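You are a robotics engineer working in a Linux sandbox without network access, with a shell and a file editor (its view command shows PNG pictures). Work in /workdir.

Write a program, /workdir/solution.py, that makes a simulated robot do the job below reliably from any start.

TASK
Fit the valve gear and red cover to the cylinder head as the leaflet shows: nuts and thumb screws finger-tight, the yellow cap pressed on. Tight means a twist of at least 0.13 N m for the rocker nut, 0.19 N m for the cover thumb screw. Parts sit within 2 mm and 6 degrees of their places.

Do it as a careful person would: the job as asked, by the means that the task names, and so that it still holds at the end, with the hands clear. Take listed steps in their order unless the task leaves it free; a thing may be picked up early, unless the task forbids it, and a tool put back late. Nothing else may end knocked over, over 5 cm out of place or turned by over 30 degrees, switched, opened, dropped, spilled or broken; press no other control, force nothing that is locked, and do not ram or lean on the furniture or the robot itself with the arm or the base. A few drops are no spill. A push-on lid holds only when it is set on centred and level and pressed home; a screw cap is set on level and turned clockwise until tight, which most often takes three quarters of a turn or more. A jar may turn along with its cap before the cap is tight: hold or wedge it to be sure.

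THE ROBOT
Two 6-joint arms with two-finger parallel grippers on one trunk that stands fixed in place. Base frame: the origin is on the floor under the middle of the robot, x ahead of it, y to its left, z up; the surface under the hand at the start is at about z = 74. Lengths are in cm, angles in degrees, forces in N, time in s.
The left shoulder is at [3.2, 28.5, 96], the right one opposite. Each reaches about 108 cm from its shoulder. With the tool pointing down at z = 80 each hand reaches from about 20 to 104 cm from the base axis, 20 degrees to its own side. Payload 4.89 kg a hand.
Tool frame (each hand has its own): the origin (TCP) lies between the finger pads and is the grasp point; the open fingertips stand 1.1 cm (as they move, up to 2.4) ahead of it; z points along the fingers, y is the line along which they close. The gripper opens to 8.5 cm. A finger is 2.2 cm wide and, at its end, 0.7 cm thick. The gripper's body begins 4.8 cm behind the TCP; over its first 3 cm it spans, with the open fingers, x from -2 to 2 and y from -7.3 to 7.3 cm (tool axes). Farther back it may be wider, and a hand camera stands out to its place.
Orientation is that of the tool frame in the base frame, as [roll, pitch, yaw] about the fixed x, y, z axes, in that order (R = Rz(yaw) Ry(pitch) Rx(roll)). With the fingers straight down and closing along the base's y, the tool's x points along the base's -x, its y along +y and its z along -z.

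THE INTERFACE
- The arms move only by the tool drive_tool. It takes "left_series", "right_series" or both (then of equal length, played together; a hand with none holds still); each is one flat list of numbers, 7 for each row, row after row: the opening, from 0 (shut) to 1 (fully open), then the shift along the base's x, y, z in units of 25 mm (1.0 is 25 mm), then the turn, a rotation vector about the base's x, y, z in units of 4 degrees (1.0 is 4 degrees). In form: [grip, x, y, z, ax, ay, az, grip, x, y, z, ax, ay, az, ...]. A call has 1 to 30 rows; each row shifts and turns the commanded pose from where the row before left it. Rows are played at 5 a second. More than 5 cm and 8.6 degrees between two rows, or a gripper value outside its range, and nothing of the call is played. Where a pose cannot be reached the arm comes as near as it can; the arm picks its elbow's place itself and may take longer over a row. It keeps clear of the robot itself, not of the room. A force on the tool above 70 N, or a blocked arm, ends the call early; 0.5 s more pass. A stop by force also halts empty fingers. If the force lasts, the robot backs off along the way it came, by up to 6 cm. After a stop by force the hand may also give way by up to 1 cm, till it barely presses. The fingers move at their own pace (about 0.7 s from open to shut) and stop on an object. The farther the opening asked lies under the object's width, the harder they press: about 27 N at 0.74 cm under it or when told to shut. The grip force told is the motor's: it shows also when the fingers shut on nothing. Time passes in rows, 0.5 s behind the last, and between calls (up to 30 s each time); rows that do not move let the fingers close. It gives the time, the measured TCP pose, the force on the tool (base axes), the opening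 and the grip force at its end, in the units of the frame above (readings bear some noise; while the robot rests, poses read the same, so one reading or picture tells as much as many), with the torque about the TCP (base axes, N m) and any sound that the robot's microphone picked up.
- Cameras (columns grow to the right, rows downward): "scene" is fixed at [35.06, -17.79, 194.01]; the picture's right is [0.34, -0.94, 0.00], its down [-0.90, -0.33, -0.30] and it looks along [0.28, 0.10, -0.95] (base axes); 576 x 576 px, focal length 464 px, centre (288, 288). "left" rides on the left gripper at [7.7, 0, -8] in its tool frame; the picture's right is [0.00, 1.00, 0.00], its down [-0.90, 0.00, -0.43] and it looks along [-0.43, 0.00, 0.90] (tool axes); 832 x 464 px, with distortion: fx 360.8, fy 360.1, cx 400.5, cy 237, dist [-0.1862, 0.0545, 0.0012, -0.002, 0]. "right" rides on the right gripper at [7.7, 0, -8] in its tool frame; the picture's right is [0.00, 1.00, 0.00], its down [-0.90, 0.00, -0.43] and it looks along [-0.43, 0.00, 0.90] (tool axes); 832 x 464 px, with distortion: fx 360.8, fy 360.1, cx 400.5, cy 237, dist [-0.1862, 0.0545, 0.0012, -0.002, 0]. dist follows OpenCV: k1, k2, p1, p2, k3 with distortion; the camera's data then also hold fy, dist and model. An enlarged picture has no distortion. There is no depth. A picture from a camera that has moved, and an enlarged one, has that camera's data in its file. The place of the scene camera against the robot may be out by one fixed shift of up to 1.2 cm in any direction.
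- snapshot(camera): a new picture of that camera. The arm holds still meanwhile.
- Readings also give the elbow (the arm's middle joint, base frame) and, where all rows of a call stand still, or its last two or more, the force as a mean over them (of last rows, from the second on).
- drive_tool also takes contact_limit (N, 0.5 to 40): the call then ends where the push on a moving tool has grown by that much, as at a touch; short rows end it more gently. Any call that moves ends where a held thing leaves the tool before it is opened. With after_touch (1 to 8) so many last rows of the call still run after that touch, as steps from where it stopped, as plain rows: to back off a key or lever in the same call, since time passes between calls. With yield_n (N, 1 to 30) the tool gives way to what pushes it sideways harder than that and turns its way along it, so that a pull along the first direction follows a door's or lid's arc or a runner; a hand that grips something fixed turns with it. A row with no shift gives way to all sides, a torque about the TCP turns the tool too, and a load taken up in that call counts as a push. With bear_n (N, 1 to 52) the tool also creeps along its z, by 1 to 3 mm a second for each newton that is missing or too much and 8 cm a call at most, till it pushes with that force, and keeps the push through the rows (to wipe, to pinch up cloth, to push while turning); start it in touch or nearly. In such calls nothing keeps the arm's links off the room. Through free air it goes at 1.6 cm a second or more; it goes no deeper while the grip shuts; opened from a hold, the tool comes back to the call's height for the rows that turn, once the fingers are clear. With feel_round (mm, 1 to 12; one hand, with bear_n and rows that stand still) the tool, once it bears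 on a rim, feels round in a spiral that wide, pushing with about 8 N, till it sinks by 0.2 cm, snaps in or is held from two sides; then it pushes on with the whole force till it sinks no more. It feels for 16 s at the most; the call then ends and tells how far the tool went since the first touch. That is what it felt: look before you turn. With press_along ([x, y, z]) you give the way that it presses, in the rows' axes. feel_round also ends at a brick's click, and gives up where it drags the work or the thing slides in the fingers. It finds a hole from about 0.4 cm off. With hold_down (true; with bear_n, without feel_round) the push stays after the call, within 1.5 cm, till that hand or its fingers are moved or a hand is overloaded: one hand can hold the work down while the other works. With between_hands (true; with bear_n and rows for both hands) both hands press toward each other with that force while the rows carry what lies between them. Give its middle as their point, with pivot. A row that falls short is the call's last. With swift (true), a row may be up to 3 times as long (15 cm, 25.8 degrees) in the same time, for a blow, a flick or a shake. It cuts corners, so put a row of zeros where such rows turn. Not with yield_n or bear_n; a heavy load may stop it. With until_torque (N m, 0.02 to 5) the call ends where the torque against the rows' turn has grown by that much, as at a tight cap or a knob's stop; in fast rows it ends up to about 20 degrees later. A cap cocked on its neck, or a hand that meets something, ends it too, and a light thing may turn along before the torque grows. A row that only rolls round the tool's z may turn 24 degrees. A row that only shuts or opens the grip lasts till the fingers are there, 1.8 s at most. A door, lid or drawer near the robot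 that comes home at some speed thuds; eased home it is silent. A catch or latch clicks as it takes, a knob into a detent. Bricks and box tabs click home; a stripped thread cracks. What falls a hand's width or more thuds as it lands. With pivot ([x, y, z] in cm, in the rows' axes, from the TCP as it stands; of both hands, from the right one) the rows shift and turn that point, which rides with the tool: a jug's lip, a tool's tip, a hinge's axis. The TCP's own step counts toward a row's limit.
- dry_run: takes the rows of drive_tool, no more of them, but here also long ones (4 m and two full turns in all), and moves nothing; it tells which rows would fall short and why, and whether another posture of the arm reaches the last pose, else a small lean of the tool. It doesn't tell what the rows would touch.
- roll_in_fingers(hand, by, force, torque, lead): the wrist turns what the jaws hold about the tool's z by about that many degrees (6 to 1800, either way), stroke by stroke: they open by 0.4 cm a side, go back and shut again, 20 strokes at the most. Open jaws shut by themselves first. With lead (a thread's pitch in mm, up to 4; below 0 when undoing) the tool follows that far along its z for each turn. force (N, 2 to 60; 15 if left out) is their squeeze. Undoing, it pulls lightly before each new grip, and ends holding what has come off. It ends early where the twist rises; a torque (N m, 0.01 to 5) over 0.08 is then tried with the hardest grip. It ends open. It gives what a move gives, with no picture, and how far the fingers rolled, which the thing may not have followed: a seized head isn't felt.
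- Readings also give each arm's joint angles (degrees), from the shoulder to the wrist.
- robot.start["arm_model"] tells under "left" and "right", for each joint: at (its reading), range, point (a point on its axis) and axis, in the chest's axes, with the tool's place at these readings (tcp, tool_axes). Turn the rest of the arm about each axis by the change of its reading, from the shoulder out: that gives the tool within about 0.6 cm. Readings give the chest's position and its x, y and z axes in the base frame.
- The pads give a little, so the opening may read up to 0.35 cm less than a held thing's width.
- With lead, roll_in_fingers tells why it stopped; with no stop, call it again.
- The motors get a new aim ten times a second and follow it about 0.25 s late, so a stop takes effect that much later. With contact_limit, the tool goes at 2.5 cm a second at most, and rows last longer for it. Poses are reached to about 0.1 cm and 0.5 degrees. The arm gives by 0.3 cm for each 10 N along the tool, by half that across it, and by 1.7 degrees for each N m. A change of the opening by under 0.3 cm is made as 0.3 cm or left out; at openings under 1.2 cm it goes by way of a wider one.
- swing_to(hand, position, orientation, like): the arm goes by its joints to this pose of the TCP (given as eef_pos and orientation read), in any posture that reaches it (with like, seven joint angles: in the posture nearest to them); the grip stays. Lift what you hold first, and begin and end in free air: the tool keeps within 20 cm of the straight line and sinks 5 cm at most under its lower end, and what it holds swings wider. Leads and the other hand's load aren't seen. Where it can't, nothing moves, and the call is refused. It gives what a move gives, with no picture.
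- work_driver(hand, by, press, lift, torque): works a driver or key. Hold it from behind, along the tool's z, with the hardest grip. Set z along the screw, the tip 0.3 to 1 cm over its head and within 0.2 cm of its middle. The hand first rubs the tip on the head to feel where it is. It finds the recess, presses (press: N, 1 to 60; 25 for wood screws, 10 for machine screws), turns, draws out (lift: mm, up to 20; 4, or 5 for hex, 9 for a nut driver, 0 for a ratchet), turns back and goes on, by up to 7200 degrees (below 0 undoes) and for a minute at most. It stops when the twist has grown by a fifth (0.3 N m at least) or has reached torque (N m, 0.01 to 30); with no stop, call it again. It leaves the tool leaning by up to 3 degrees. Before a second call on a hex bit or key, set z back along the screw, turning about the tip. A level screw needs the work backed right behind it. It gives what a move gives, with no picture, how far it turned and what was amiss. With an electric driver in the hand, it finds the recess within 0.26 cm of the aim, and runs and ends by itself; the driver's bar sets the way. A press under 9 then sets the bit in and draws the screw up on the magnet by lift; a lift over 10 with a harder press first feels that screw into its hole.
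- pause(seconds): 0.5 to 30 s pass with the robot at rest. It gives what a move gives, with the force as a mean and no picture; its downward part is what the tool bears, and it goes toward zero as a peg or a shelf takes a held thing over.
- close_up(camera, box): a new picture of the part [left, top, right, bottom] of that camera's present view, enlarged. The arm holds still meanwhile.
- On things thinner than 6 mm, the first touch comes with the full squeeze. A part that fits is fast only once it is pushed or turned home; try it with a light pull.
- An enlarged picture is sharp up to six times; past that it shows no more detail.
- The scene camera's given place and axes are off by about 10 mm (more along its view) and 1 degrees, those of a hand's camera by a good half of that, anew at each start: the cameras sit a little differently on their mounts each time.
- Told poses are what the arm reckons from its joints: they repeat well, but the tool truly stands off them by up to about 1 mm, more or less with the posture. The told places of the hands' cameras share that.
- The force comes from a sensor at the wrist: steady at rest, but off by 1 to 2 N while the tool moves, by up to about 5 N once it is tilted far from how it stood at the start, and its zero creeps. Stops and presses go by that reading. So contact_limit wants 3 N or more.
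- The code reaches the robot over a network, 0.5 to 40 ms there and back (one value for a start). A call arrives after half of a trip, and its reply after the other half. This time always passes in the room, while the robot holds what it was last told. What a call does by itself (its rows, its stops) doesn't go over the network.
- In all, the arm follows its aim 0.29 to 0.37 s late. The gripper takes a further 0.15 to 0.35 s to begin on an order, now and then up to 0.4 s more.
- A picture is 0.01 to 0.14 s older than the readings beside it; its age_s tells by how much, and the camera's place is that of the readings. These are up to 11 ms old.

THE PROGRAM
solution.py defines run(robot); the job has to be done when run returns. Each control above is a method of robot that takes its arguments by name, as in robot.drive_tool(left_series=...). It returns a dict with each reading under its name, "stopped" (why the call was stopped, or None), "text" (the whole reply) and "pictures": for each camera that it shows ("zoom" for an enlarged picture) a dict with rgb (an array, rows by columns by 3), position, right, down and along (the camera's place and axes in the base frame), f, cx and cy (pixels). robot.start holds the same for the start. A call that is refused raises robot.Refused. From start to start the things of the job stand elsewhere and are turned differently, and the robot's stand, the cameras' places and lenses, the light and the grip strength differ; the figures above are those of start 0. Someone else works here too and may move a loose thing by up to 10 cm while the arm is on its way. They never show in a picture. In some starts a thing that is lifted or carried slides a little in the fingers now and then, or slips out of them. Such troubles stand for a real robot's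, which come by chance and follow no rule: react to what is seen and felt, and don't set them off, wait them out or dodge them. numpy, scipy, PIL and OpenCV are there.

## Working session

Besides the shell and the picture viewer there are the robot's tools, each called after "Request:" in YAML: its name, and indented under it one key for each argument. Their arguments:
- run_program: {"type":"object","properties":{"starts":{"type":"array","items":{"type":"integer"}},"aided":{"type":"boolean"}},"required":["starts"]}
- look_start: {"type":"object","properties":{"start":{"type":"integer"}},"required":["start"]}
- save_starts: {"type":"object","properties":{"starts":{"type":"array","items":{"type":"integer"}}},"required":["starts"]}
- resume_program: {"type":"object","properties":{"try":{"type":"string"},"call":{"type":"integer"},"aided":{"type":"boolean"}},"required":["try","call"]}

Start 0 reads:
time_s: 0.0
left_eef_pos: [52.84, 18.8, 110.41]
left_orientation: [180.0, -0.1, -179.9]
left_wrist_force: [0.0, 0.0, 0.0]
left_moment: [0.0, 0.0, 0.0]
left_grip_width: 8.51
left_finger_force: 0.0
left_joint angles: [11.5, 2.1, 0.0, 93.6, 95.5, 90.0, 11.6]
left_elbow: [7.38, 41.0, 138.5]
right_eef_pos: [54.92, -27.17, 103.94]
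right_orientation: [-180.0, 0.0, -180.0]
right_wrist_force: [0.0, 0.0, 0.0]
right_moment: [0.0, 0.0, 0.0]
right_grip_width: 8.51
right_finger_force: 0.1
right_joint angles: [1.7, 2.1, 0.0, 103.3, 105.3, 90.0, 1.7]
right_elbow: [7.51, -41.3, 138.49]
chest position: [0.0, -0.01, 95.99]
chest axes: [[1.0, -0.0002, 0.0], [0.0002, 1.0, 0.0], [0.0, 0.0, 1.0]]
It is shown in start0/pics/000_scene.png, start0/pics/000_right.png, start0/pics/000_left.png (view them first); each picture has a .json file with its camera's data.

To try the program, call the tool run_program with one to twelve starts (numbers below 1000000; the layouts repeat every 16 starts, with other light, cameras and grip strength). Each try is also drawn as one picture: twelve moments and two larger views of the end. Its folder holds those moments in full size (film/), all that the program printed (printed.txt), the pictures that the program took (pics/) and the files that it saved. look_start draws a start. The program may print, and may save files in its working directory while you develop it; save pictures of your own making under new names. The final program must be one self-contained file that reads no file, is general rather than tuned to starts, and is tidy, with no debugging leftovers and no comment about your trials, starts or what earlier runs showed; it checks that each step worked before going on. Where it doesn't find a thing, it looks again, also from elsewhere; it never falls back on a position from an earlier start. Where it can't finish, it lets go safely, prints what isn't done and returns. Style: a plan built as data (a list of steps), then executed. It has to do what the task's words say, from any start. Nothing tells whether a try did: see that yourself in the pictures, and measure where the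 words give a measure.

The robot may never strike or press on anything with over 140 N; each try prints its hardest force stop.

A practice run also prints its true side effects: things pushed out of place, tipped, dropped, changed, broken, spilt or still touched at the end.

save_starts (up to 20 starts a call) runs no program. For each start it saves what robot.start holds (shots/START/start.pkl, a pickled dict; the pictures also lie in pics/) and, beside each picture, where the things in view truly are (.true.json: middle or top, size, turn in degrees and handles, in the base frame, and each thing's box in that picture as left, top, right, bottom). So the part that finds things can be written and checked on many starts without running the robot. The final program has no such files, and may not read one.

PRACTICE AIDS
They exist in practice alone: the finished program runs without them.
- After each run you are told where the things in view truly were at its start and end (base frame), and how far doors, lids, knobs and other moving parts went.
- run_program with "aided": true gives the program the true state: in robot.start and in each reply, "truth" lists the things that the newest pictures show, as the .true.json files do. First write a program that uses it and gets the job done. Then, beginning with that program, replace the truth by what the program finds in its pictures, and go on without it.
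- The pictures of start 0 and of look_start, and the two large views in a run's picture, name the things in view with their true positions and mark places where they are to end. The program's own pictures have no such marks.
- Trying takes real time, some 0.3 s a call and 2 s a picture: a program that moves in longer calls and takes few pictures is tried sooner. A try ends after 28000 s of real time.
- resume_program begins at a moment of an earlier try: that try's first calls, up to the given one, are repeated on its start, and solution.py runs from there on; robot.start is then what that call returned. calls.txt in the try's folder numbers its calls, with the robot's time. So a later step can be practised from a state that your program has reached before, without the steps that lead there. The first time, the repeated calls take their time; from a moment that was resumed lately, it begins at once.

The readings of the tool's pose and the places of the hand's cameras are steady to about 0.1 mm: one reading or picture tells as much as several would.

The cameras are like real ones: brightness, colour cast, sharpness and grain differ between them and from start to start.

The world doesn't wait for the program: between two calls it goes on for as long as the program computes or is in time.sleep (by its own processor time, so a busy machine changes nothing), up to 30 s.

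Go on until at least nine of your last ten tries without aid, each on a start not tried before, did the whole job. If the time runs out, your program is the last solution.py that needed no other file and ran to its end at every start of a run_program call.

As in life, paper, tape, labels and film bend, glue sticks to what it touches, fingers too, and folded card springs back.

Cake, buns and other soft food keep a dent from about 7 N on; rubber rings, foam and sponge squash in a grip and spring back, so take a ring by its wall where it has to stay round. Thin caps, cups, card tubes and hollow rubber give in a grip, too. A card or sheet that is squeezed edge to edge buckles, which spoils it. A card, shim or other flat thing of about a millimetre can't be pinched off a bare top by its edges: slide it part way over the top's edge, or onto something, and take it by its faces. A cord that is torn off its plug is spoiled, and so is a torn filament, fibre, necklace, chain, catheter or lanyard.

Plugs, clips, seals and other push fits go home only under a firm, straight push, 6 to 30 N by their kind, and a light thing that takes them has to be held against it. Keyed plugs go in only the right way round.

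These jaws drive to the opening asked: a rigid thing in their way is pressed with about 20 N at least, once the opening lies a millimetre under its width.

```bash
cd /workdir; ls -laR . | head -60; cat start0/pics/*.json; nproc; free -g; python3 -c "import numpy,scipy,cv2,PIL,sys;print(sys.version,numpy.__version__,scipy.__version__,cv2.__version__)"; pip list 2>/dev/null
```

```text
.:
total 16
drwxr-xr-x  4 agent agent 4096 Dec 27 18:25 .
drwxr-xr-x 22 root  root  4096 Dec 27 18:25 ..
drwxr-xr-x  2 agent agent 4096 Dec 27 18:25 pics
drwxr-xr-x  3 agent agent 4096 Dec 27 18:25 start0

./pics:
total 8
drwxr-xr-x 2 agent agent 4096 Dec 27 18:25 .
drwxr-xr-x 4 agent agent 4096 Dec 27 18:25 ..

./start0:
total 12
drwxr-xr-x 3 agent agent 4096 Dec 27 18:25 .
drwxr-xr-x 4 agent agent 4096 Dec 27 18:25 ..
drwxr-xr-x 2 agent agent 4096 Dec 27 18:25 pics

./start0/pics:
total 1544
drwxr-xr-x 2 agent agent   4096 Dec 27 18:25 .
drwxr-xr-x 3 agent agent   4096 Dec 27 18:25 ..
-rw-r--r-- 1 agent agent    272 Jan  1  1970 000_left.json
-rw-r--r-- 1 agent agent 599361 Jan  1  1970 000_left.png
-rw-r--r-- 1 agent agent    272 Jan  1  1970 000_right.json
-rw-r--r-- 1 agent agent 466025 Jan  1  1970 000_right.png
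-rw-r--r-- 1 agent agent    195 Jan  1  1970 000_scene.json
-rw-r--r-- 1 agent agent 488845 Jan  1  1970 000_scene.png
{"position": [45.15, 18.76, 118.41], "right": [-0.001, 1.0, -0.0012], "down": [0.9041, 0.0014, 0.4272], "along": [0.4272, -0.0006, -0.9041], "f": 360.8, "cx": 400.5, "cy": 237.0, "fy": 360.1, "dist": [-0.1862, 0.0545, 0.0012, -0.002, 0], "model": "radial", "age_s": 0.124}{"position": [47.31, -27.25, 112.01], "right": [0.001, 1.0, -0.0006], "down": [0.9034, -0.0006, 0.4288], "along": [0.4288, -0.001, -0.9034], "f": 360.8, "cx": 400.5, "cy": 237.0, "fy": 360.1, "dist": [-0.1862, 0.0545, 0.0012, -0.002, 0], "model": "radial", "age_s": 0.119}{"position": [35.06, -17.79, 194.01], "right": [0.344, -0.939, 0.0], "down": [-0.8952, -0.3279, -0.3018], "along": [0.2834, 0.1038, -0.9534], "f": 463.8, "cx": 288.0, "cy": 288.0, "age_s": 0.106}2
               total        used        free      shared  buff/cache   available
Mem:               3           0           3           0           0           3
Swap:              0           0           0
3.13.15 (main, Aug  5 2026, 12:25:43) [GCC 15.3.0] 2.3.5 1.16.1 4.12.0
```

View /workdir/start0/pics/000_scene.png

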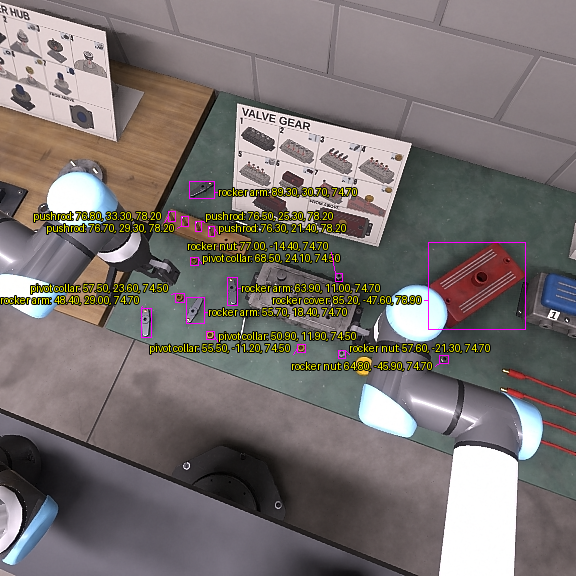

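View /workdir/start0/pics/000_right.png

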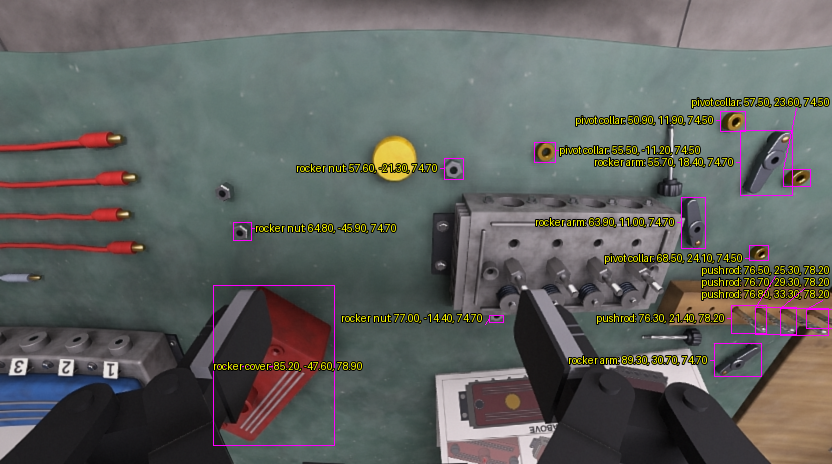

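View /workdir/start0/pics/000_left.png

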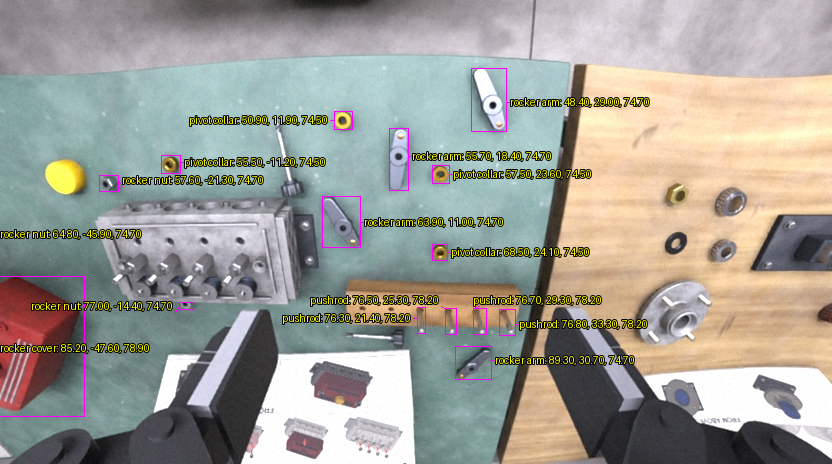

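Request:
save_starts:
  starts: [0,1,2,3,4,5,6,7,8,9,10,11,12,13,14,15]

```text
shots/0: start.pkl, pics/000_scene.true.json, pics/000_right.true.json, pics/000_left.true.json
shots/1: start.pkl, pics/000_scene.true.json, pics/000_right.true.json, pics/000_left.true.json
shots/2: start.pkl, pics/000_scene.true.json, pics/000_right.true.json, pics/000_left.true.json
shots/3: start.pkl, pics/000_scene.true.json, pics/000_right.true.json, pics/000_left.true.json
shots/4: start.pkl, pics/000_scene.true.json, pics/000_right.true.json, pics/000_left.true.json
shots/5: start.pkl, pics/000_scene.true.json, pics/000_right.true.json, pics/000_left.true.json
shots/6: start.pkl, pics/000_scene.true.json, pics/000_right.true.json, pics/000_left.true.json
shots/7: start.pkl, pics/000_scene.true.json, pics/000_right.true.json, pics/000_left.true.json
shots/8: start.pkl, pics/000_scene.true.json, pics/000_right.true.json, pics/000_left.true.json
shots/9: start.pkl, pics/000_scene.true.json, pics/000_right.true.json, pics/000_left.true.json
shots/10: start.pkl, pics/000_scene.true.json, pics/000_right.true.json, pics/000_left.true.json
shots/11: start.pkl, pics/000_scene.true.json, pics/000_right.true.json, pics/000_left.true.json
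shots/12: start.pkl, pics/000_scene.true.json, pics/000_right.true.json, pics/000_left.true.json
shots/13: start.pkl, pics/000_scene.true.json, pics/000_right.true.json, pics/000_left.true.json
shots/14: start.pkl, pics/000_scene.true.json, pics/000_right.true.json, pics/000_left.true.json
shots/15: start.pkl, pics/000_scene.true.json, pics/000_right.true.json, pics/000_left.true.json
```

```bash
cd /workdir; cat > solution.py <<'EOF'
import numpy as np, pickle
from PIL import Image
def run(robot):
    s=robot.start
    for k,v in s.items():
        if k not in('pictures',): print(k,':',v)
    print({k:{a:(b if a!='rgb' else b.shape) for a,b in v.items()} for k,v in s['pictures'].items()})
    r=robot.close_up(camera='scene',box=[225,90,420,255])
    print(r['text'])
    r=robot.close_up(camera='scene',box=[230,95,326,191])
    r=robot.close_up(camera='scene',box=[316,110,412,206])
    r=robot.close_up(camera='scene',box=[230,150,326,246])
    r=robot.close_up(camera='scene',box=[306,160,402,256])
    r=robot.close_up(camera='left',box=[90,180,330,320])
    print(r['text'])
    print({k:{a:(b if a!='rgb' else b.shape) for a,b in v.items()} for k,v in r['pictures'].items()})
EOF
```

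```text
(no output)
```

Request:
run_program:
  starts: [0]
  aided: true

```text
start 0: the program ran to its end; ended at 0 s after 6 calls; force stops 0; side effects: none; picture: runs/002_start0/film.png
truly, at the start (base frame, cm): pushrod middle [76.8, 33.3, 78.2], turned -93.0 degrees; rocker arm middle [55.7, 18.4, 74.7], turned -96.0 degrees; pivot collar middle [68.5, 24.1, 74.5], turned -125.0 degrees; pushrod middle [76.7, 29.3, 78.2], turned -93.0 degrees; rocker arm middle [48.4, 29.0, 74.7], turned 115.0 degrees; pivot collar middle [50.9, 11.9, 74.5], turned -174.0 degrees; pushrod middle [76.5, 25.3, 78.2], turned -93.0 degrees; rocker arm middle [63.9, 11.0, 74.7], turned 118.0 degrees; pivot collar middle [57.5, 23.6, 74.5], turned 109.0 degrees; pushrod middle [76.3, 21.4, 78.2], turned -93.0 degrees; rocker arm middle [89.3, 30.7, 74.7], turned 53.0 degrees; pivot collar middle [55.5, -11.2, 74.5], turned -17.0 degrees; rocker cover middle [85.2, -47.6, 78.9], turned 143.0 degrees; rocker nut middle [77.0, -14.4, 74.7], turned 40.0 degrees; rocker nut middle [64.8, -45.9, 74.7], turned 138.0 degrees; rocker nut middle [57.6, -21.3, 74.7], turned -16.0 degrees
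truly, at the end (base frame, cm): pushrod middle [76.8, 33.3, 78.2], turned -93.0 degrees; rocker arm middle [55.7, 18.4, 74.7], turned -96.0 degrees; pivot collar middle [68.5, 24.1, 74.5], turned -125.0 degrees; pushrod middle [76.7, 29.3, 78.2], turned -93.0 degrees; rocker arm middle [48.4, 29.0, 74.7], turned 115.0 degrees; pivot collar middle [50.9, 11.9, 74.5], turned -174.0 degrees; pushrod middle [76.5, 25.3, 78.2], turned -93.0 degrees; rocker arm middle [63.9, 11.0, 74.7], turned 118.0 degrees; pivot collar middle [57.5, 23.6, 74.5], turned 109.0 degrees; pushrod middle [76.3, 21.4, 78.2], turned -93.0 degrees; rocker arm middle [89.3, 30.7, 74.7], turned 53.0 degrees; pivot collar middle [55.5, -11.2, 74.5], turned -17.0 degrees; rocker cover middle [85.2, -47.6, 78.9], turned 143.0 degrees; rocker nut middle [77.0, -14.4, 74.7], turned 40.0 degrees; rocker nut middle [64.8, -45.9, 74.7], turned 138.0 degrees; rocker nut middle [57.6, -21.3, 74.7], turned -16.0 degrees
, [3.26, 28.48, 0.0], [7.35, 41.01, 42.47], [45.59, 33.25, 38.63], [43.06, 20.8, 38.63], [52.84, 18.81, 28.62]], 'axis': [[0.0, 0.0, -1.0], [0.1989, 0.98, 0.0], [0.0, 0.0, 0.0], [0.1989, 0.98, 0.0], [-0.1989, -0.98, 0.0], [0.98, -0.1989, -0.0014], [0.0015, 0.0006, 1.0]], 'slides': [False, False, False, False, False, False, False], 'tcp': [52.82, 18.8, 14.41], 'tool_axes': [[-1.0, -0.0017, 0.0015], [-0.0017, 1.0, -0.0006], [-0.0015, -0.0006, -1.0]]}, 'right': {'at': [1.67, 2.06, 0.0, 103.25, 105.31, 89.97, 1.69], 'range': [[-170.0, 170.0], [-95.0, 112.0], [0.0, 0.0], [2.0, 164.0], [-66.0, 273.0], [-170.0, 170.0], [-175.0, 175.0]], 'point': [[6.0, -42.0, 0.0], [5.6, -28.21, 0.0], [5.6, -28.21, 0.0], [7.51, -41.26, 42.47], [45.3, -40.15, 32.12], [44.93, -27.46, 32.12], [54.92, -27.16, 22.12]], 'axis':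 [[0.0, 0.0, 1.0], [-0.0292, 0.9996, 0.0], [0.0, 0.0, 0.0], [-0.0292, 0.9996, 0.0], [0.0292, -0.9996, 0.0], [-0.9996, -0.0292, 0.0], [0.0, 0.0005, -1.0]], 'slides': [False, False, False, False, False, False, False], 'tcp': [54.92, -27.15, 7.92], 'tool_axes': [[-1.0, 0.0003, 0.0], [0.0003, 1.0, 0.0005], [0.0, 0.0005, -1.0]]}}
{'scene': {'position': array([ 35.06, -17.79, 194.01]), 'right': array([ 0.344, -0.939,  0.   ]), 'down': array([-0.8952, -0.3279, -0.3018]), 'along': array([ 0.2834,  0.1038, -0.9534]), 'f': 463.8, 'cx': 288.0, 'cy': 288.0, 'age_s': 0.106, 'rgb': (576, 576, 3)}, 'right': {'position': array([ 47.31, -27.25, 112.01]), 'right': array([ 1.e-03,  1.e+00, -6.e-04]), 'down': array([ 9.034e-01, -6.000e-04,  4.288e-01]), 'along': array([ 0.4288, -0.001 , -0.9034]), 'f': 360.8, 'cx': 400.5, 'cy': 237.0, 'fy': 360.1, 'dist': array([-0.1862,  0.0545,  0.0012, -0.002 ,  0.    ]), 'model': 'radial', 'age_s': 0.119, 'rgb': (464, 832, 3)}, 'left': {'position': array([ 45.15,  18.76, 118.41]), 'right': array([-0.001 ,  1.    , -0.0012]), 'down': array([0.9041, 0.0014, 0.4272]), 'along': array([ 4.272e-01, -6.000e-04, -9.041e-01]), 'f': 360.8, 'cx': 400.5, 'cy': 237.0, 'fy': 360.1, 'dist': array([-0.1862,  0.0545,  0.0012, -0.002 ,  0.    ]), 'model': 'radial', 'age_s': 0.124, 'rgb': (464, 832, 3)}}
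2.95 times; it has an f, cx and cy of its own
2.86 times; it has an f, cx and cy of its own
{'zoom': {'position': array([ 45.14,  18.76, 118.39]), 'right': array([-0.0014,  1.    , -0.0014]), 'down': array([0.9044, 0.0019, 0.4266]), 'along': array([ 4.266e-01, -6.000e-04, -9.044e-01]), 'f': 1031.5, 'cx': 1026.5, 'cy': 188.7, 'age_s': 0.127, 'rgb': (461, 832, 3)}}
```

```bash
cd /workdir; ls -R runs | head -60; cat runs/002_start0/printed.txt | cut -c1-3000; cat runs/002_start0/calls.txt; cat shots/0/pics/000_scene.true.json
```

```text
runs:
002_start0

runs/002_start0:
calls.txt
film
film.png
pics
printed.txt
solution.py

runs/002_start0/film:
00_0s.png
01_0s.png
02_0s.png
03_0s.png
04_0s.png
05_0s.png
06_0s.png
07_0s.png
08_0s.png
09_0s.png
10_0s.png
11_0s.png

runs/002_start0/pics:
000_left.json
000_left.png
000_right.json
000_right.png
000_scene.json
000_scene.png
001_zoom.json
001_zoom.png
002_zoom.json
002_zoom.png
003_zoom.json
003_zoom.png
004_zoom.json
004_zoom.png
005_zoom.json
005_zoom.png
006_zoom.json
006_zoom.png
stopped : None
text : time_s: 0.0
left_eef_pos: [52.84, 18.8, 110.41]
left_orientation: [180.0, -0.1, -179.9]
left_wrist_force: [0.0, 0.0, 0.0]
left_moment: [0.0, 0.0, 0.0]
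left_grip_width: 8.51
left_finger_force: 0.0
left_joint angles: [11.5, 2.1, 0.0, 93.6, 95.5, 90.0, 11.6]
left_elbow: [7.38, 41.0, 138.5]
right_eef_pos: [54.92, -27.17, 103.94]
right_orientation: [-180.0, 0.0, -180.0]
right_wrist_force: [0.0, 0.0, 0.0]
right_moment: [0.0, 0.0, 0.0]
right_grip_width: 8.51
right_finger_force: 0.1
right_joint angles: [1.7, 2.1, 0.0, 103.3, 105.3, 90.0, 1.7]
right_elbow: [7.51, -41.3, 138.49]
chest position: [0.0, -0.01, 95.99]
chest axes: [[1.0, -0.0002, 0.0], [0.0002, 1.0, 0.0], [0.0, 0.0, 1.0]]
time_s : 0.0
left_eef_pos : [52.84, 18.8, 110.41]
left_orientation : [180.0, -0.1, -179.9]
left_wrist_force : [0.0, 0.0, 0.0]
left_moment : [0.0, 0.0, 0.0]
left_grip_width : 8.51
left_finger_force : 0.0
left_joint angles : [11.5, 2.1, 0.0, 93.6, 95.5, 90.0, 11.6]
left_elbow : [7.38, 41.0, 138.5]
right_eef_pos : [54.92, -27.17, 103.94]
right_orientation : [-180.0, 0.0, -180.0]
right_wrist_force : [0.0, 0.0, 0.0]
right_moment : [0.0, 0.0, 0.0]
right_grip_width : 8.51
right_finger_force : 0.1
right_joint angles : [1.7, 2.1, 0.0, 103.3, 105.3, 90.0, 1.7]
right_elbow : [7.51, -41.3, 138.49]
chest position : [0.0, -0.01, 95.99]
chest axes : [[1.0, -0.0002, 0.0], [0.0002, 1.0, 0.0], [0.0, 0.0, 1.0]]
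truth : [{'name': 'pushrod', 'centre': [76.8, 33.3, 78.2], 'size': [0.8, 0.8, 7.2], 'yaw': -93.0, 'tilt': 0, 'foot_top_z': [74.6, 81.8]}, {'name': 'rocker arm', 'centre': [55.7, 18.4, 74.7], 'size': [2.4, 7.6, 1.5], 'yaw': -96.0, 'tilt': 0, 'foot_top_z': [74.0, 75.5]}, {'name': 'pivot collar', 'centre': [68.5, 24.1, 74.5], 'size': [2.0, 2.0, 1.0], 'yaw': -125.0, 'tilt': 0, 'foot_top_z': [74.0, 75.0]}, {'name': 'pushrod', 'centre': [76.7, 29.3, 78.2], 'size': [0.8, 0.8, 7.2], 'yaw': -93.0, 'tilt': 0, 'foot_top_z': [74.6, 81.8]}, {'name': 'rocker arm', 'centre': [48.4, 29.0, 74.7], 'size': [2.4, 7.6, 1.5], 'yaw': 115.0, 'tilt': 0, 'foot_top_z': [74.0, 75.5]}, {'name': 'pivot collar', 'centre': [50.9, 11.9, 74.5], 'size': [2.0, 2.0, 1.0], 'yaw': -174.0, 'tilt': 0, 'foot_top_z': [74.0, 75.0]}, {'name': 'pushrod', 'centre': [76.5, 25.3, 78.2], 'size': [0.8, 0.8, 7.2], 'yaw': -93.0, 'tilt': 0, 'foot_top_z': [74.6, 81.8]}, {'name': 'rocker arm', 'centre': [63.9, 11.0, 74.7], 'size': [2.4, 7.6, 1.5], 'yaw': 118.0, 'tilt': 0, 'foot_top_z': [74.0, 75.5]}, {'name': 'pivot collar', 'centre': [57.5, 23.6, 74.5], 'size': [2.0, 2.0, 1.0], 'yaw': 109.0, 'tilt': 0, 'foot_top_z': [74.0, 75.0]}, {'name': 'pushrod', 'centre': [76.3, 21.4, 78.2], 'size': [0.8, 0.8, 7.2], 'yaw': -93.0, 'tilt': 0, 'foot_top_z': [74.6, 81.8]}, {'name': 'rocker arm', 'centre': [89.3, 30.7, 74.7], 'size': [2.4, 7.6, 1.5], 'yaw': 53.0, 'tilt': 0, 'foot_top_z': [74.0, 75.5]}, {'name': 'pivot collar', 'centre': [55.5, -11.2, 74.5], 'size': [2.0, 2.0, 1.0], 'yaw': -17.0, 'tilt': 0, 'foot_top_z': [74.0, 75.0]}, {'name': 'rocker cover', 'centre': [85.2, -47.6, 78.9], 'size': [22.4, 11.6, 9.8], 'yaw': 143.0, 'tilt': 0, 'foot_top_z': [74.0, 83.8]}, {'name': 'rocker nut', 'centre': [77.0, -14.4, 74.7], 'size': [1.7, 2.0,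 1.4], 'yaw': 40.0, 'tilt': 0, 'foot_top_z': [74.0, 75.4]}, {'name': 'rocker nut', 'centre': [64.8, -45.9, 74.7], 'size': [1.7, 2.0, 1.4], 'yaw': 138.0, 'tilt': 0, 'foot_top_z': [74.0, 75.4]}, {'name': 'rocker nut', 'centre': [57.6, -21.3, 74.7], 'size': [1.7, 2.0, 1.4], 'yaw': -16.0, 'tilt': 0, 'foot_top_z': [74.0, 75.4]}]
arm_model : {'left': {'at': [11.47, 2.05, 0.0, 93.57, 95.54, 89.95, 11.57], 'range': [[-170.0, 170.0], [-95.0, 112.0], [0.0, 0.0], [2.0, 164.0], [-66.0, 273.0], [-170.0, 170.0], [-175.0, 175.0]], 'point': [[6.0, 42.0, 0.0], [3.26, 28.48, 0.0], [3.26, 28.48, 0.0], [7.35, 41.01, 42.47], [45.59, 33.25, 38.63], [43.06, 20.8, 38.63], [52.84, 18.81, 28.62]], 'axis': [[0.0, 0.0, -1.0], [0.1989, 0.98, 0.0], [0.0, 0.0, 0.0], [0.1989, 0.98, 0.0], [-0.1989, -0.98, 0.0], [0.98, -0.1989, -0.0014], [0.0015, 0.0006, 1.0]], 'slides': [False, False, False, False, False, False, False], 'tcp': [52.82, 18.8, 14.41], 'tool_axes': [[-1.0, -0.0017, 0.0015], [-0.0017, 1.0, -0.0006], [-0.0015, -0.0006, -1.0]]}, 'right': {'at': [1.67, 2.06, 0.0, 103.25, 105.31, 89.97, 1.69], 'range': [[-170.0, 170.0], [-95.0, 112.0], [0.0, 0.0], [2.0, 164.0], [-66.0, 273.0], [-170.0, 170.0], [-175.0, 175.0]], 'point': [[6.0, -42.0, 0.0], [5.6, -28.21, 0.0], [5.6, -28.21, 0.0], [7.51, -41.26, 42.47], [45.3, -40.15, 32.12], [44.93, -27.46, 32.12], [54.92, -27.16, 22.12]], 'axis': [[0.0, 0.0, 1.0], [-0.0292, 0.9996, 0.0], [0.0, 0.0, 0.0], [-0.0292, 0.9996, 0.0], [0.0292, -0.9996, 0.0], [-0.9996, -0.0292, 0.0], [0.0, 0.0005, -1.0]], 'slides': [False, False, False, False, False, False, False], 'tcp': [54.92, -27.15, 7.92], 'tool_axes': [[-1.0, 0.0003, 0.0], [0.0003, 1.0, 0.0005], [0.0, 0.0005, -1.0]]}}
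{'scene': {'position': array([ 35.06, -17.79, 194.01]), 'right': array([ 0.344, -0.939,  0.   ]), 'down': array([-0.8952, -0.3279, -0.3018]), 'along': array([ 0.2834,  0.1038, -0.9534]), 'f': 463.8, 'cx': 288.0, 'cy': 288.0, 'age_s': 0.106, 'rgb': (576, 576, 3)}, 'right': {'position': array([ 47.31, -27.25, 112.01]), 'right': array([ 1.e-03,  1.e+00, -6.e-04]), 'down': array([ 9.034e-01, -6.000e-04,  4.288e-01]), 'along': array([ 0.4288, -0.001 , -0.9034]), 'f': 360.8, 'cx': 400.5, 'cy': 237.0, 'fy': 360.1, 'dist': array([-0.1862,  0.0545,  0.0012, -0.002 ,  0.    ]), 'model': 'radial', 'age_s': 0.119, 'rgb': (464, 832, 3)}, 'left': {'position': array([ 45.15,  18.76, 118.41]), 'right': array([-0.001 ,  1.    , -0.0012]), 'down': array([0.9041, 0.0014, 0.4272]), 'along': array([ 4.272e-01, -6.000e-04, -9.041e-01]), 'f': 360.8, 'cx': 400.5, 'cy': 237.0, 'fy': 360.1, 'dist': array([-0.1862,  0.0545,  0.0012, -0.002 ,  0.    ]), 'model': 'radial', 'age_s': 0.124, 'rgb': (464, 832, 3)}}
2.95 times; it has an f, cx and cy of its own
2.86 times; it has an f, cx and cy of its own
{'zoom': {'position': array([ 45.14,  18.76, 118.39]), 'right': array([-0.0014,  1.    , -0.0014]), 'down': array([0.9044, 0.0019, 0.4266]), 'along': array([ 4.266e-01, -6.000e-04, -9.044e-01]), 'f': 1031.5, 'cx': 1026.5, 'cy': 188.7, 'age_s': 0.127, 'rgb': (461, 832, 3)}}
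1 0.1 s close_up
2 0.1 s close_up
3 0.1 s close_up
4 0.1 s close_up
5 0.2 s close_up
6 0.2 s close_up
{"time_s": 0.0, "things": [{"name": "pushrod", "centre": [76.8, 33.3, 78.2], "size": [0.8, 0.8, 7.2], "yaw": -93.0, "tilt": 0, "foot_top_z": [74.6, 81.8], "box": [168, 211, 175, 221]}, {"name": "rocker arm", "centre": [55.7, 18.4, 74.7], "size": [2.4, 7.6, 1.5], "yaw": -96.0, "tilt": 0, "foot_top_z": [74.0, 75.5], "box": [186, 297, 204, 323]}, {"name": "pivot collar", "centre": [68.5, 24.1, 74.5], "size": [2.0, 2.0, 1.0], "yaw": -125.0, "tilt": 0, "foot_top_z": [74.0, 75.0], "box": [190, 257, 198, 265]}, {"name": "pushrod", "centre": [76.7, 29.3, 78.2], "size": [0.8, 0.8, 7.2], "yaw": -93.0, "tilt": 0, "foot_top_z": [74.6, 81.8], "box": [181, 216, 188, 226]}, {"name": "rocker arm", "centre": [48.4, 29.0, 74.7], "size": [2.4, 7.6, 1.5], "yaw": 115.0, "tilt": 0, "foot_top_z": [74.0, 75.5], "box": [141, 308, 151, 337]}, {"name": "pivot collar", "centre": [50.9, 11.9, 74.5], "size": [2.0, 2.0, 1.0], "yaw": -174.0, "tilt": 0, "foot_top_z": [74.0, 75.0], "box": [206, 331, 214, 339]}, {"name": "pushrod", "centre": [76.5, 25.3, 78.2], "size": [0.8, 0.8, 7.2], "yaw": -93.0, "tilt": 0, "foot_top_z": [74.6, 81.8], "box": [195, 221, 201, 231]}, {"name": "rocker arm", "centre": [63.9, 11.0, 74.7], "size": [2.4, 7.6, 1.5], "yaw": 118.0, "tilt": 0, "foot_top_z": [74.0, 75.5], "box": [227, 277, 237, 305]}, {"name": "pivot collar", "centre": [57.5, 23.6, 74.5], "size": [2.0, 2.0, 1.0], "yaw": 109.0, "tilt": 0, "foot_top_z": [74.0, 75.0], "box": [175, 293, 184, 302]}, {"name": "pushrod", "centre": [76.3, 21.4, 78.2], "size": [0.8, 0.8, 7.2], "yaw": -93.0, "tilt": 0, "foot_top_z": [74.6, 81.8], "box": [208, 226, 214, 236]}, {"name": "rocker arm", "centre": [89.3, 30.7, 74.7], "size": [2.4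, 7.6, 1.5], "yaw": 53.0, "tilt": 0, "foot_top_z": [74.0, 75.5], "box": [189, 181, 214, 198]}, {"name": "pivot collar", "centre": [55.5, -11.2, 74.5], "size": [2.0, 2.0, 1.0], "yaw": -17.0, "tilt": 0, "foot_top_z": [74.0, 75.0], "box": [297, 344, 305, 352]}, {"name": "rocker cover", "centre": [85.2, -47.6, 78.9], "size": [22.4, 11.6, 9.8], "yaw": 143.0, "tilt": 0, "foot_top_z": [74.0, 83.8], "box": [428, 242, 525, 329]}, {"name": "rocker nut", "centre": [77.0, -14.4, 74.7], "size": [1.7, 2.0, 1.4], "yaw": 40.0, "tilt": 0, "foot_top_z": [74.0, 75.4], "box": [335, 273, 342, 281]}, {"name": "rocker nut", "centre": [64.8, -45.9, 74.7], "size": [1.7, 2.0, 1.4], "yaw": 138.0, "tilt": 0, "foot_top_z": [74.0, 75.4], "box": [439, 355, 448, 363]}, {"name": "rocker nut", "centre": [57.6, -21.3, 74.7], "size": [1.7, 2.0, 1.4], "yaw": -16.0, "tilt": 0, "foot_top_z": [74.0, 75.4], "box": [338, 350, 345, 358]}]}
```

View /workdir/runs/002_start0/film.png

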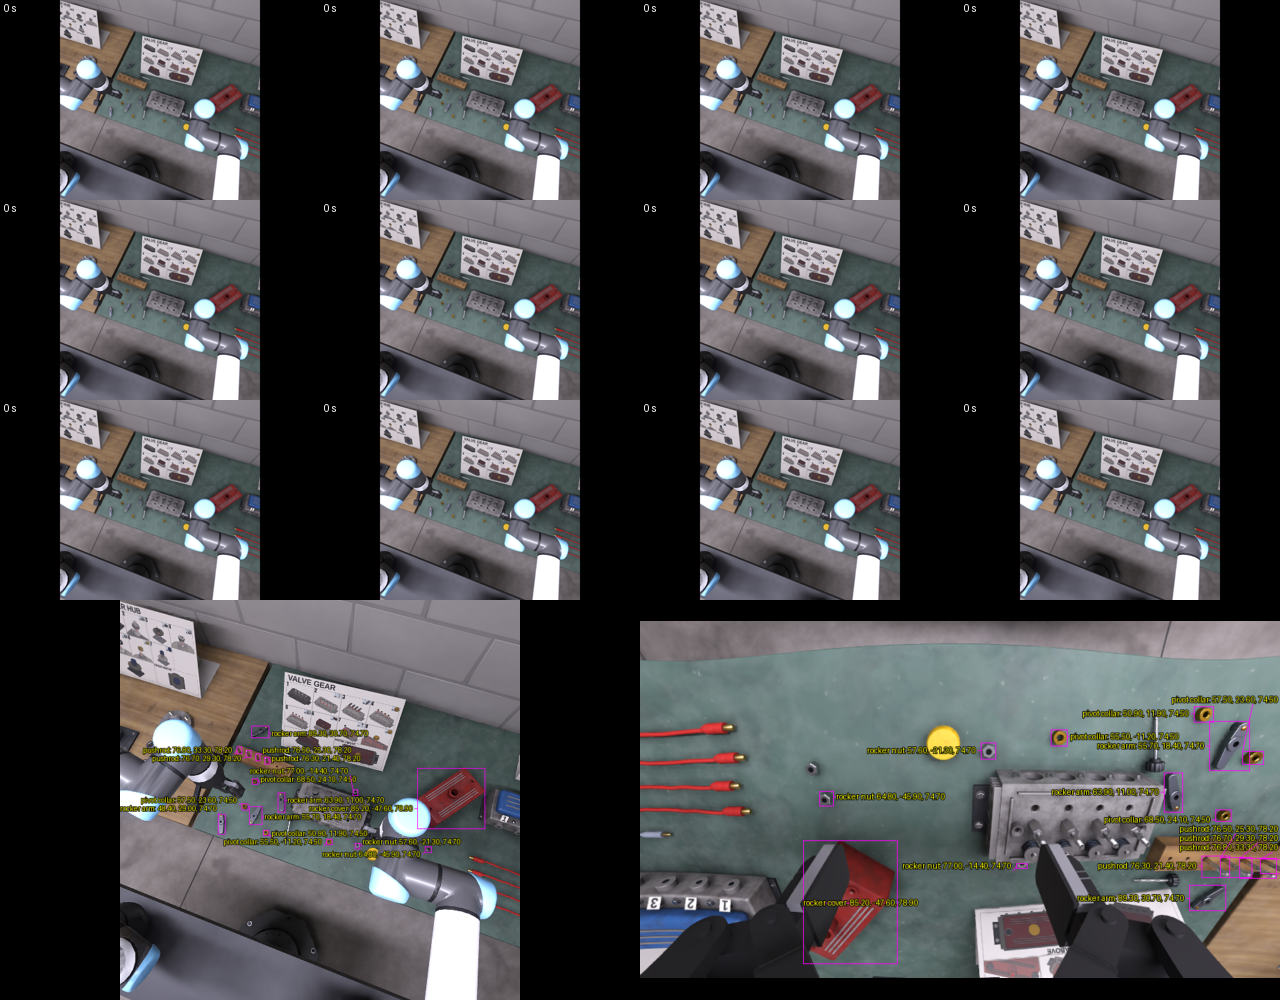

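View /workdir/runs/002_start0/pics/001_zoom.png

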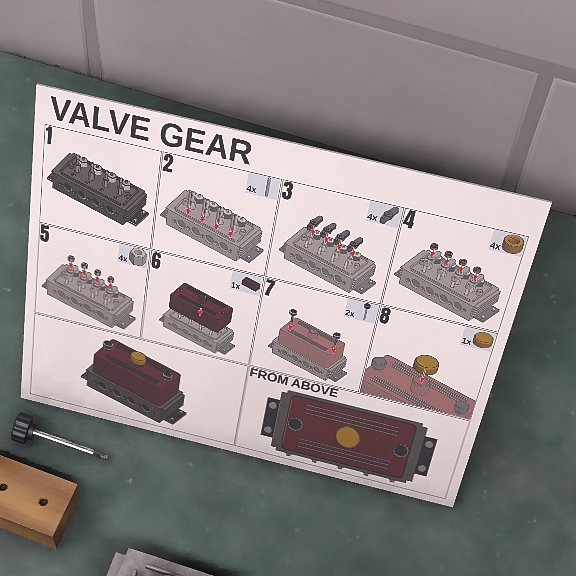

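View /workdir/runs/002_start0/pics/002_zoom.png

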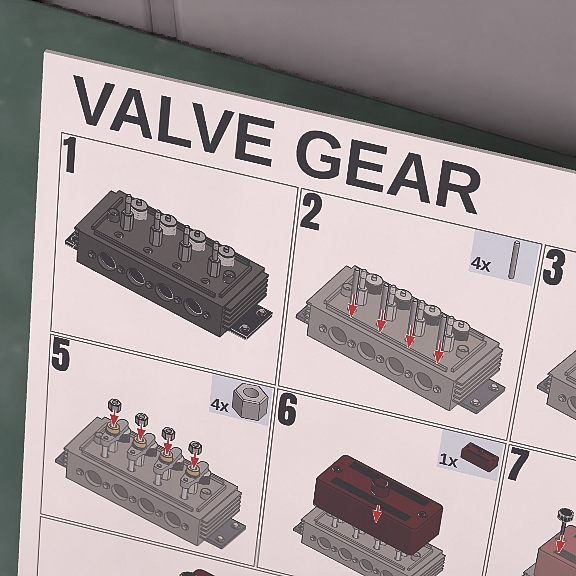

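View /workdir/runs/002_start0/pics/005_zoom.png

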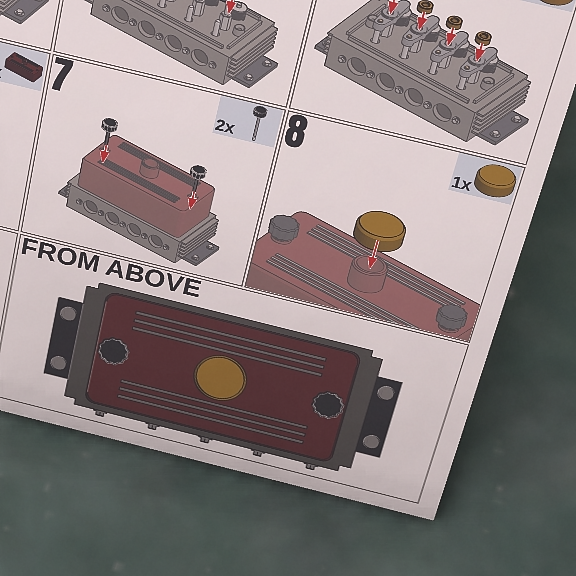

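View /workdir/runs/002_start0/pics/006_zoom.png

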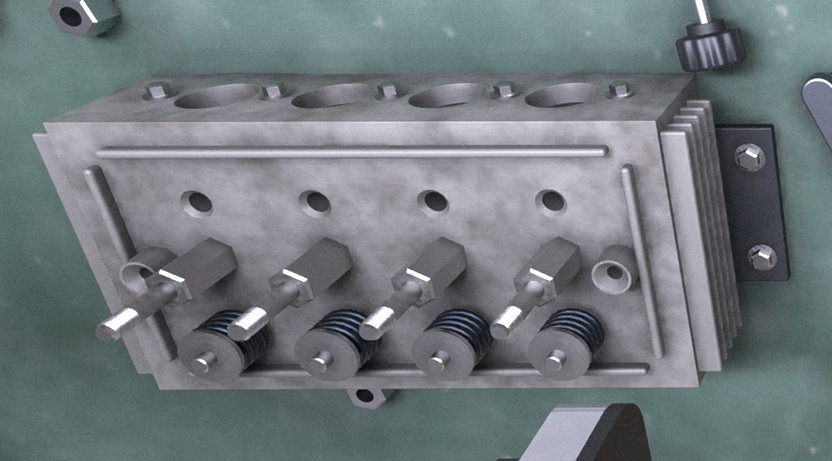

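```bash
cd /workdir; mkdir -p dev view; cat > dev/mont.py <<'EOF'
import pickle,numpy as np,cv2
ims=[]
for s in range(16):
    d=pickle.load(open(f'shots/{s}/start.pkl','rb'))
    im=d['pictures']['scene']['rgb'][:,:,::-1].copy()
    cv2.putText(im,str(s),(5,30),0,1,(0,255,255),2)
    ims.append(im)
    print(s,d['left_eef_pos'],d['right_eef_pos'],d['left_orientation'],d['chest position'],d['pictures']['scene']['position'],d['pictures']['scene']['along'],d['pictures']['scene']['f'],d['pictures']['left']['f'],d['pictures']['left']['cx'],d['pictures']['left']['dist'])
for k in range(4):
    a=ims[4*k:4*k+4]
    cv2.imwrite(f'view/m{k}.png',np.vstack([np.hstack(a[:2]),np.hstack(a[2:])]))
EOF
python3 dev/mont.py
```

```text
0 [52.84, 18.8, 110.41] [54.92, -27.17, 103.94] [180.0, -0.1, -179.9] [0.0, -0.01, 95.99] [ 35.06 -17.79 194.01] [ 0.2834  0.1038 -0.9534] 463.8 360.8 400.5 [-0.1862  0.0545  0.0012 -0.002   0.    ]
1 [52.92, 18.41, 113.56] [55.97, -26.02, 103.94] [180.0, 0.0, 180.0] [0.01, -0.0, 96.0] [ 2.6190e+01 -6.0000e-02  1.8554e+02] [ 0.289  -0.057  -0.9556] 557.6 360.8 400.5 [-0.1862  0.0545  0.0012 -0.002   0.    ]
2 [53.65, 34.56, 112.07] [54.54, -12.98, 112.34] [-180.0, -0.1, -180.0] [0.0, 0.02, 95.99] [ 41.48   9.58 179.92] [ 0.2684 -0.0028 -0.9633] 547.3 360.8 400.5 [-0.1862  0.0545  0.0012 -0.002   0.    ]
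3 [51.87, 21.29, 112.0] [51.94, -20.99, 113.83] [-180.0, 0.1, -180.0] [0.0, 0.01, 95.98] [ 45.91  71.56 152.8 ] [-0.0064 -0.6639 -0.7478] 561.7 360.8 400.5 [-0.1862  0.0545  0.0012 -0.002   0.    ]
4 [55.38, 34.92, 104.56] [55.51, -21.88, 109.68] [-180.0, 0.0, -180.0] [0.01, -0.02, 95.99] [ 24.72  -6.71 180.22] [ 0.36    0.1517 -0.9205] 632.2 360.8 400.5 [-0.1862  0.0545  0.0012 -0.002   0.    ]
5 [54.67, 12.19, 103.32] [58.29, -31.13, 109.29] [180.0, 0.0, 180.0] [-0.01, 0.0, 95.98] [  19.28 -113.18  163.37] [ 0.2455  0.7521 -0.6116] 746.1 360.8 400.5 [-0.1862  0.0545  0.0012 -0.002   0.    ]
6 [54.0, 15.01, 105.4] [57.69, -32.51, 113.7] [-180.0, 0.0, 180.0] [0.01, 0.01, 95.99] [ 41.28 -93.44 129.92] [ 0.1602  0.8267 -0.5393] 642.5 360.8 400.5 [-0.1862  0.0545  0.0012 -0.002   0.    ]
7 [56.24, 25.42, 112.93] [50.53, -24.34, 106.29] [-180.0, -0.1, -179.9] [-0.0, -0.0, 96.0] [ -7.66  89.59 143.54] [ 0.541  -0.7083 -0.4534] 791.3 360.8 400.5 [-0.1862  0.0545  0.0012 -0.002   0.    ]
8 [61.32, 29.64, 104.77] [65.3, -29.38, 107.8] [180.0, 0.0, -180.0] [0.01, -0.02, 96.01] [ 37.72  -5.45 191.86] [ 0.2203  0.0301 -0.975 ] 585.7 360.8 400.5 [-0.1862  0.0545  0.0012 -0.002   0.    ]
9 [53.67, 16.25, 112.5] [65.71, -36.06, 108.85] [180.0, 0.0, 180.0] [-0.02, -0.02, 95.98] [ 30.64 -46.97 170.82] [ 0.2991  0.5229 -0.7982] 670.0 360.8 400.5 [-0.1862  0.0545  0.0012 -0.002   0.    ]
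10 [50.08, 25.17, 106.65] [68.42, -35.17, 104.36] [180.0, 0.0, -180.0] [-0.0, 0.0, 96.0] [ 41.79  38.87 169.07] [ 0.357  -0.4188 -0.835 ] 584.4 360.8 400.5 [-0.1862  0.0545  0.0012 -0.002   0.    ]
11 [52.27, 20.27, 109.2] [63.36, -27.42, 103.4] [-180.0, 0.0, 180.0] [0.0, 0.01, 96.01] [ 22.04 -26.15 219.94] [ 0.3584  0.1327 -0.9241] 750.3 360.8 400.5 [-0.1862  0.0545  0.0012 -0.002   0.    ]
12 [59.97, 23.56, 104.41] [50.98, -23.33, 108.14] [-180.0, 0.0, -180.0] [-0.0, -0.02, 96.0] [ 43.11 -26.48 181.75] [ 0.3117  0.2202 -0.9243] 592.6 360.8 400.5 [-0.1862  0.0545  0.0012 -0.002   0.    ]
13 [54.36, 13.64, 107.87] [56.61, -32.04, 109.6] [180.0, 0.0, -180.0] [-0.01, -0.01, 96.01] [ 47.04 -89.37 154.95] [ 0.2945  0.6976 -0.6532] 678.8 360.8 400.5 [-0.1862  0.0545  0.0012 -0.002   0.    ]
14 [57.55, 33.21, 112.28] [62.6, -16.7, 107.34] [-180.0, -0.1, -180.0] [0.02, -0.02, 96.02] [ 14.59  -0.63 222.22] [ 0.3042 -0.0184 -0.9524] 749.3 360.8 400.5 [-0.1862  0.0545  0.0012 -0.002   0.    ]
15 [53.45, 16.92, 112.99] [63.51, -38.08, 104.4] [180.0, 0.1, 180.0] [0.01, 0.0, 96.01] [ 19.61 -92.7  151.38] [ 0.2829  0.6555 -0.7002] 577.9 360.8 400.5 [-0.1862  0.0545  0.0012 -0.002   0.    ]
```

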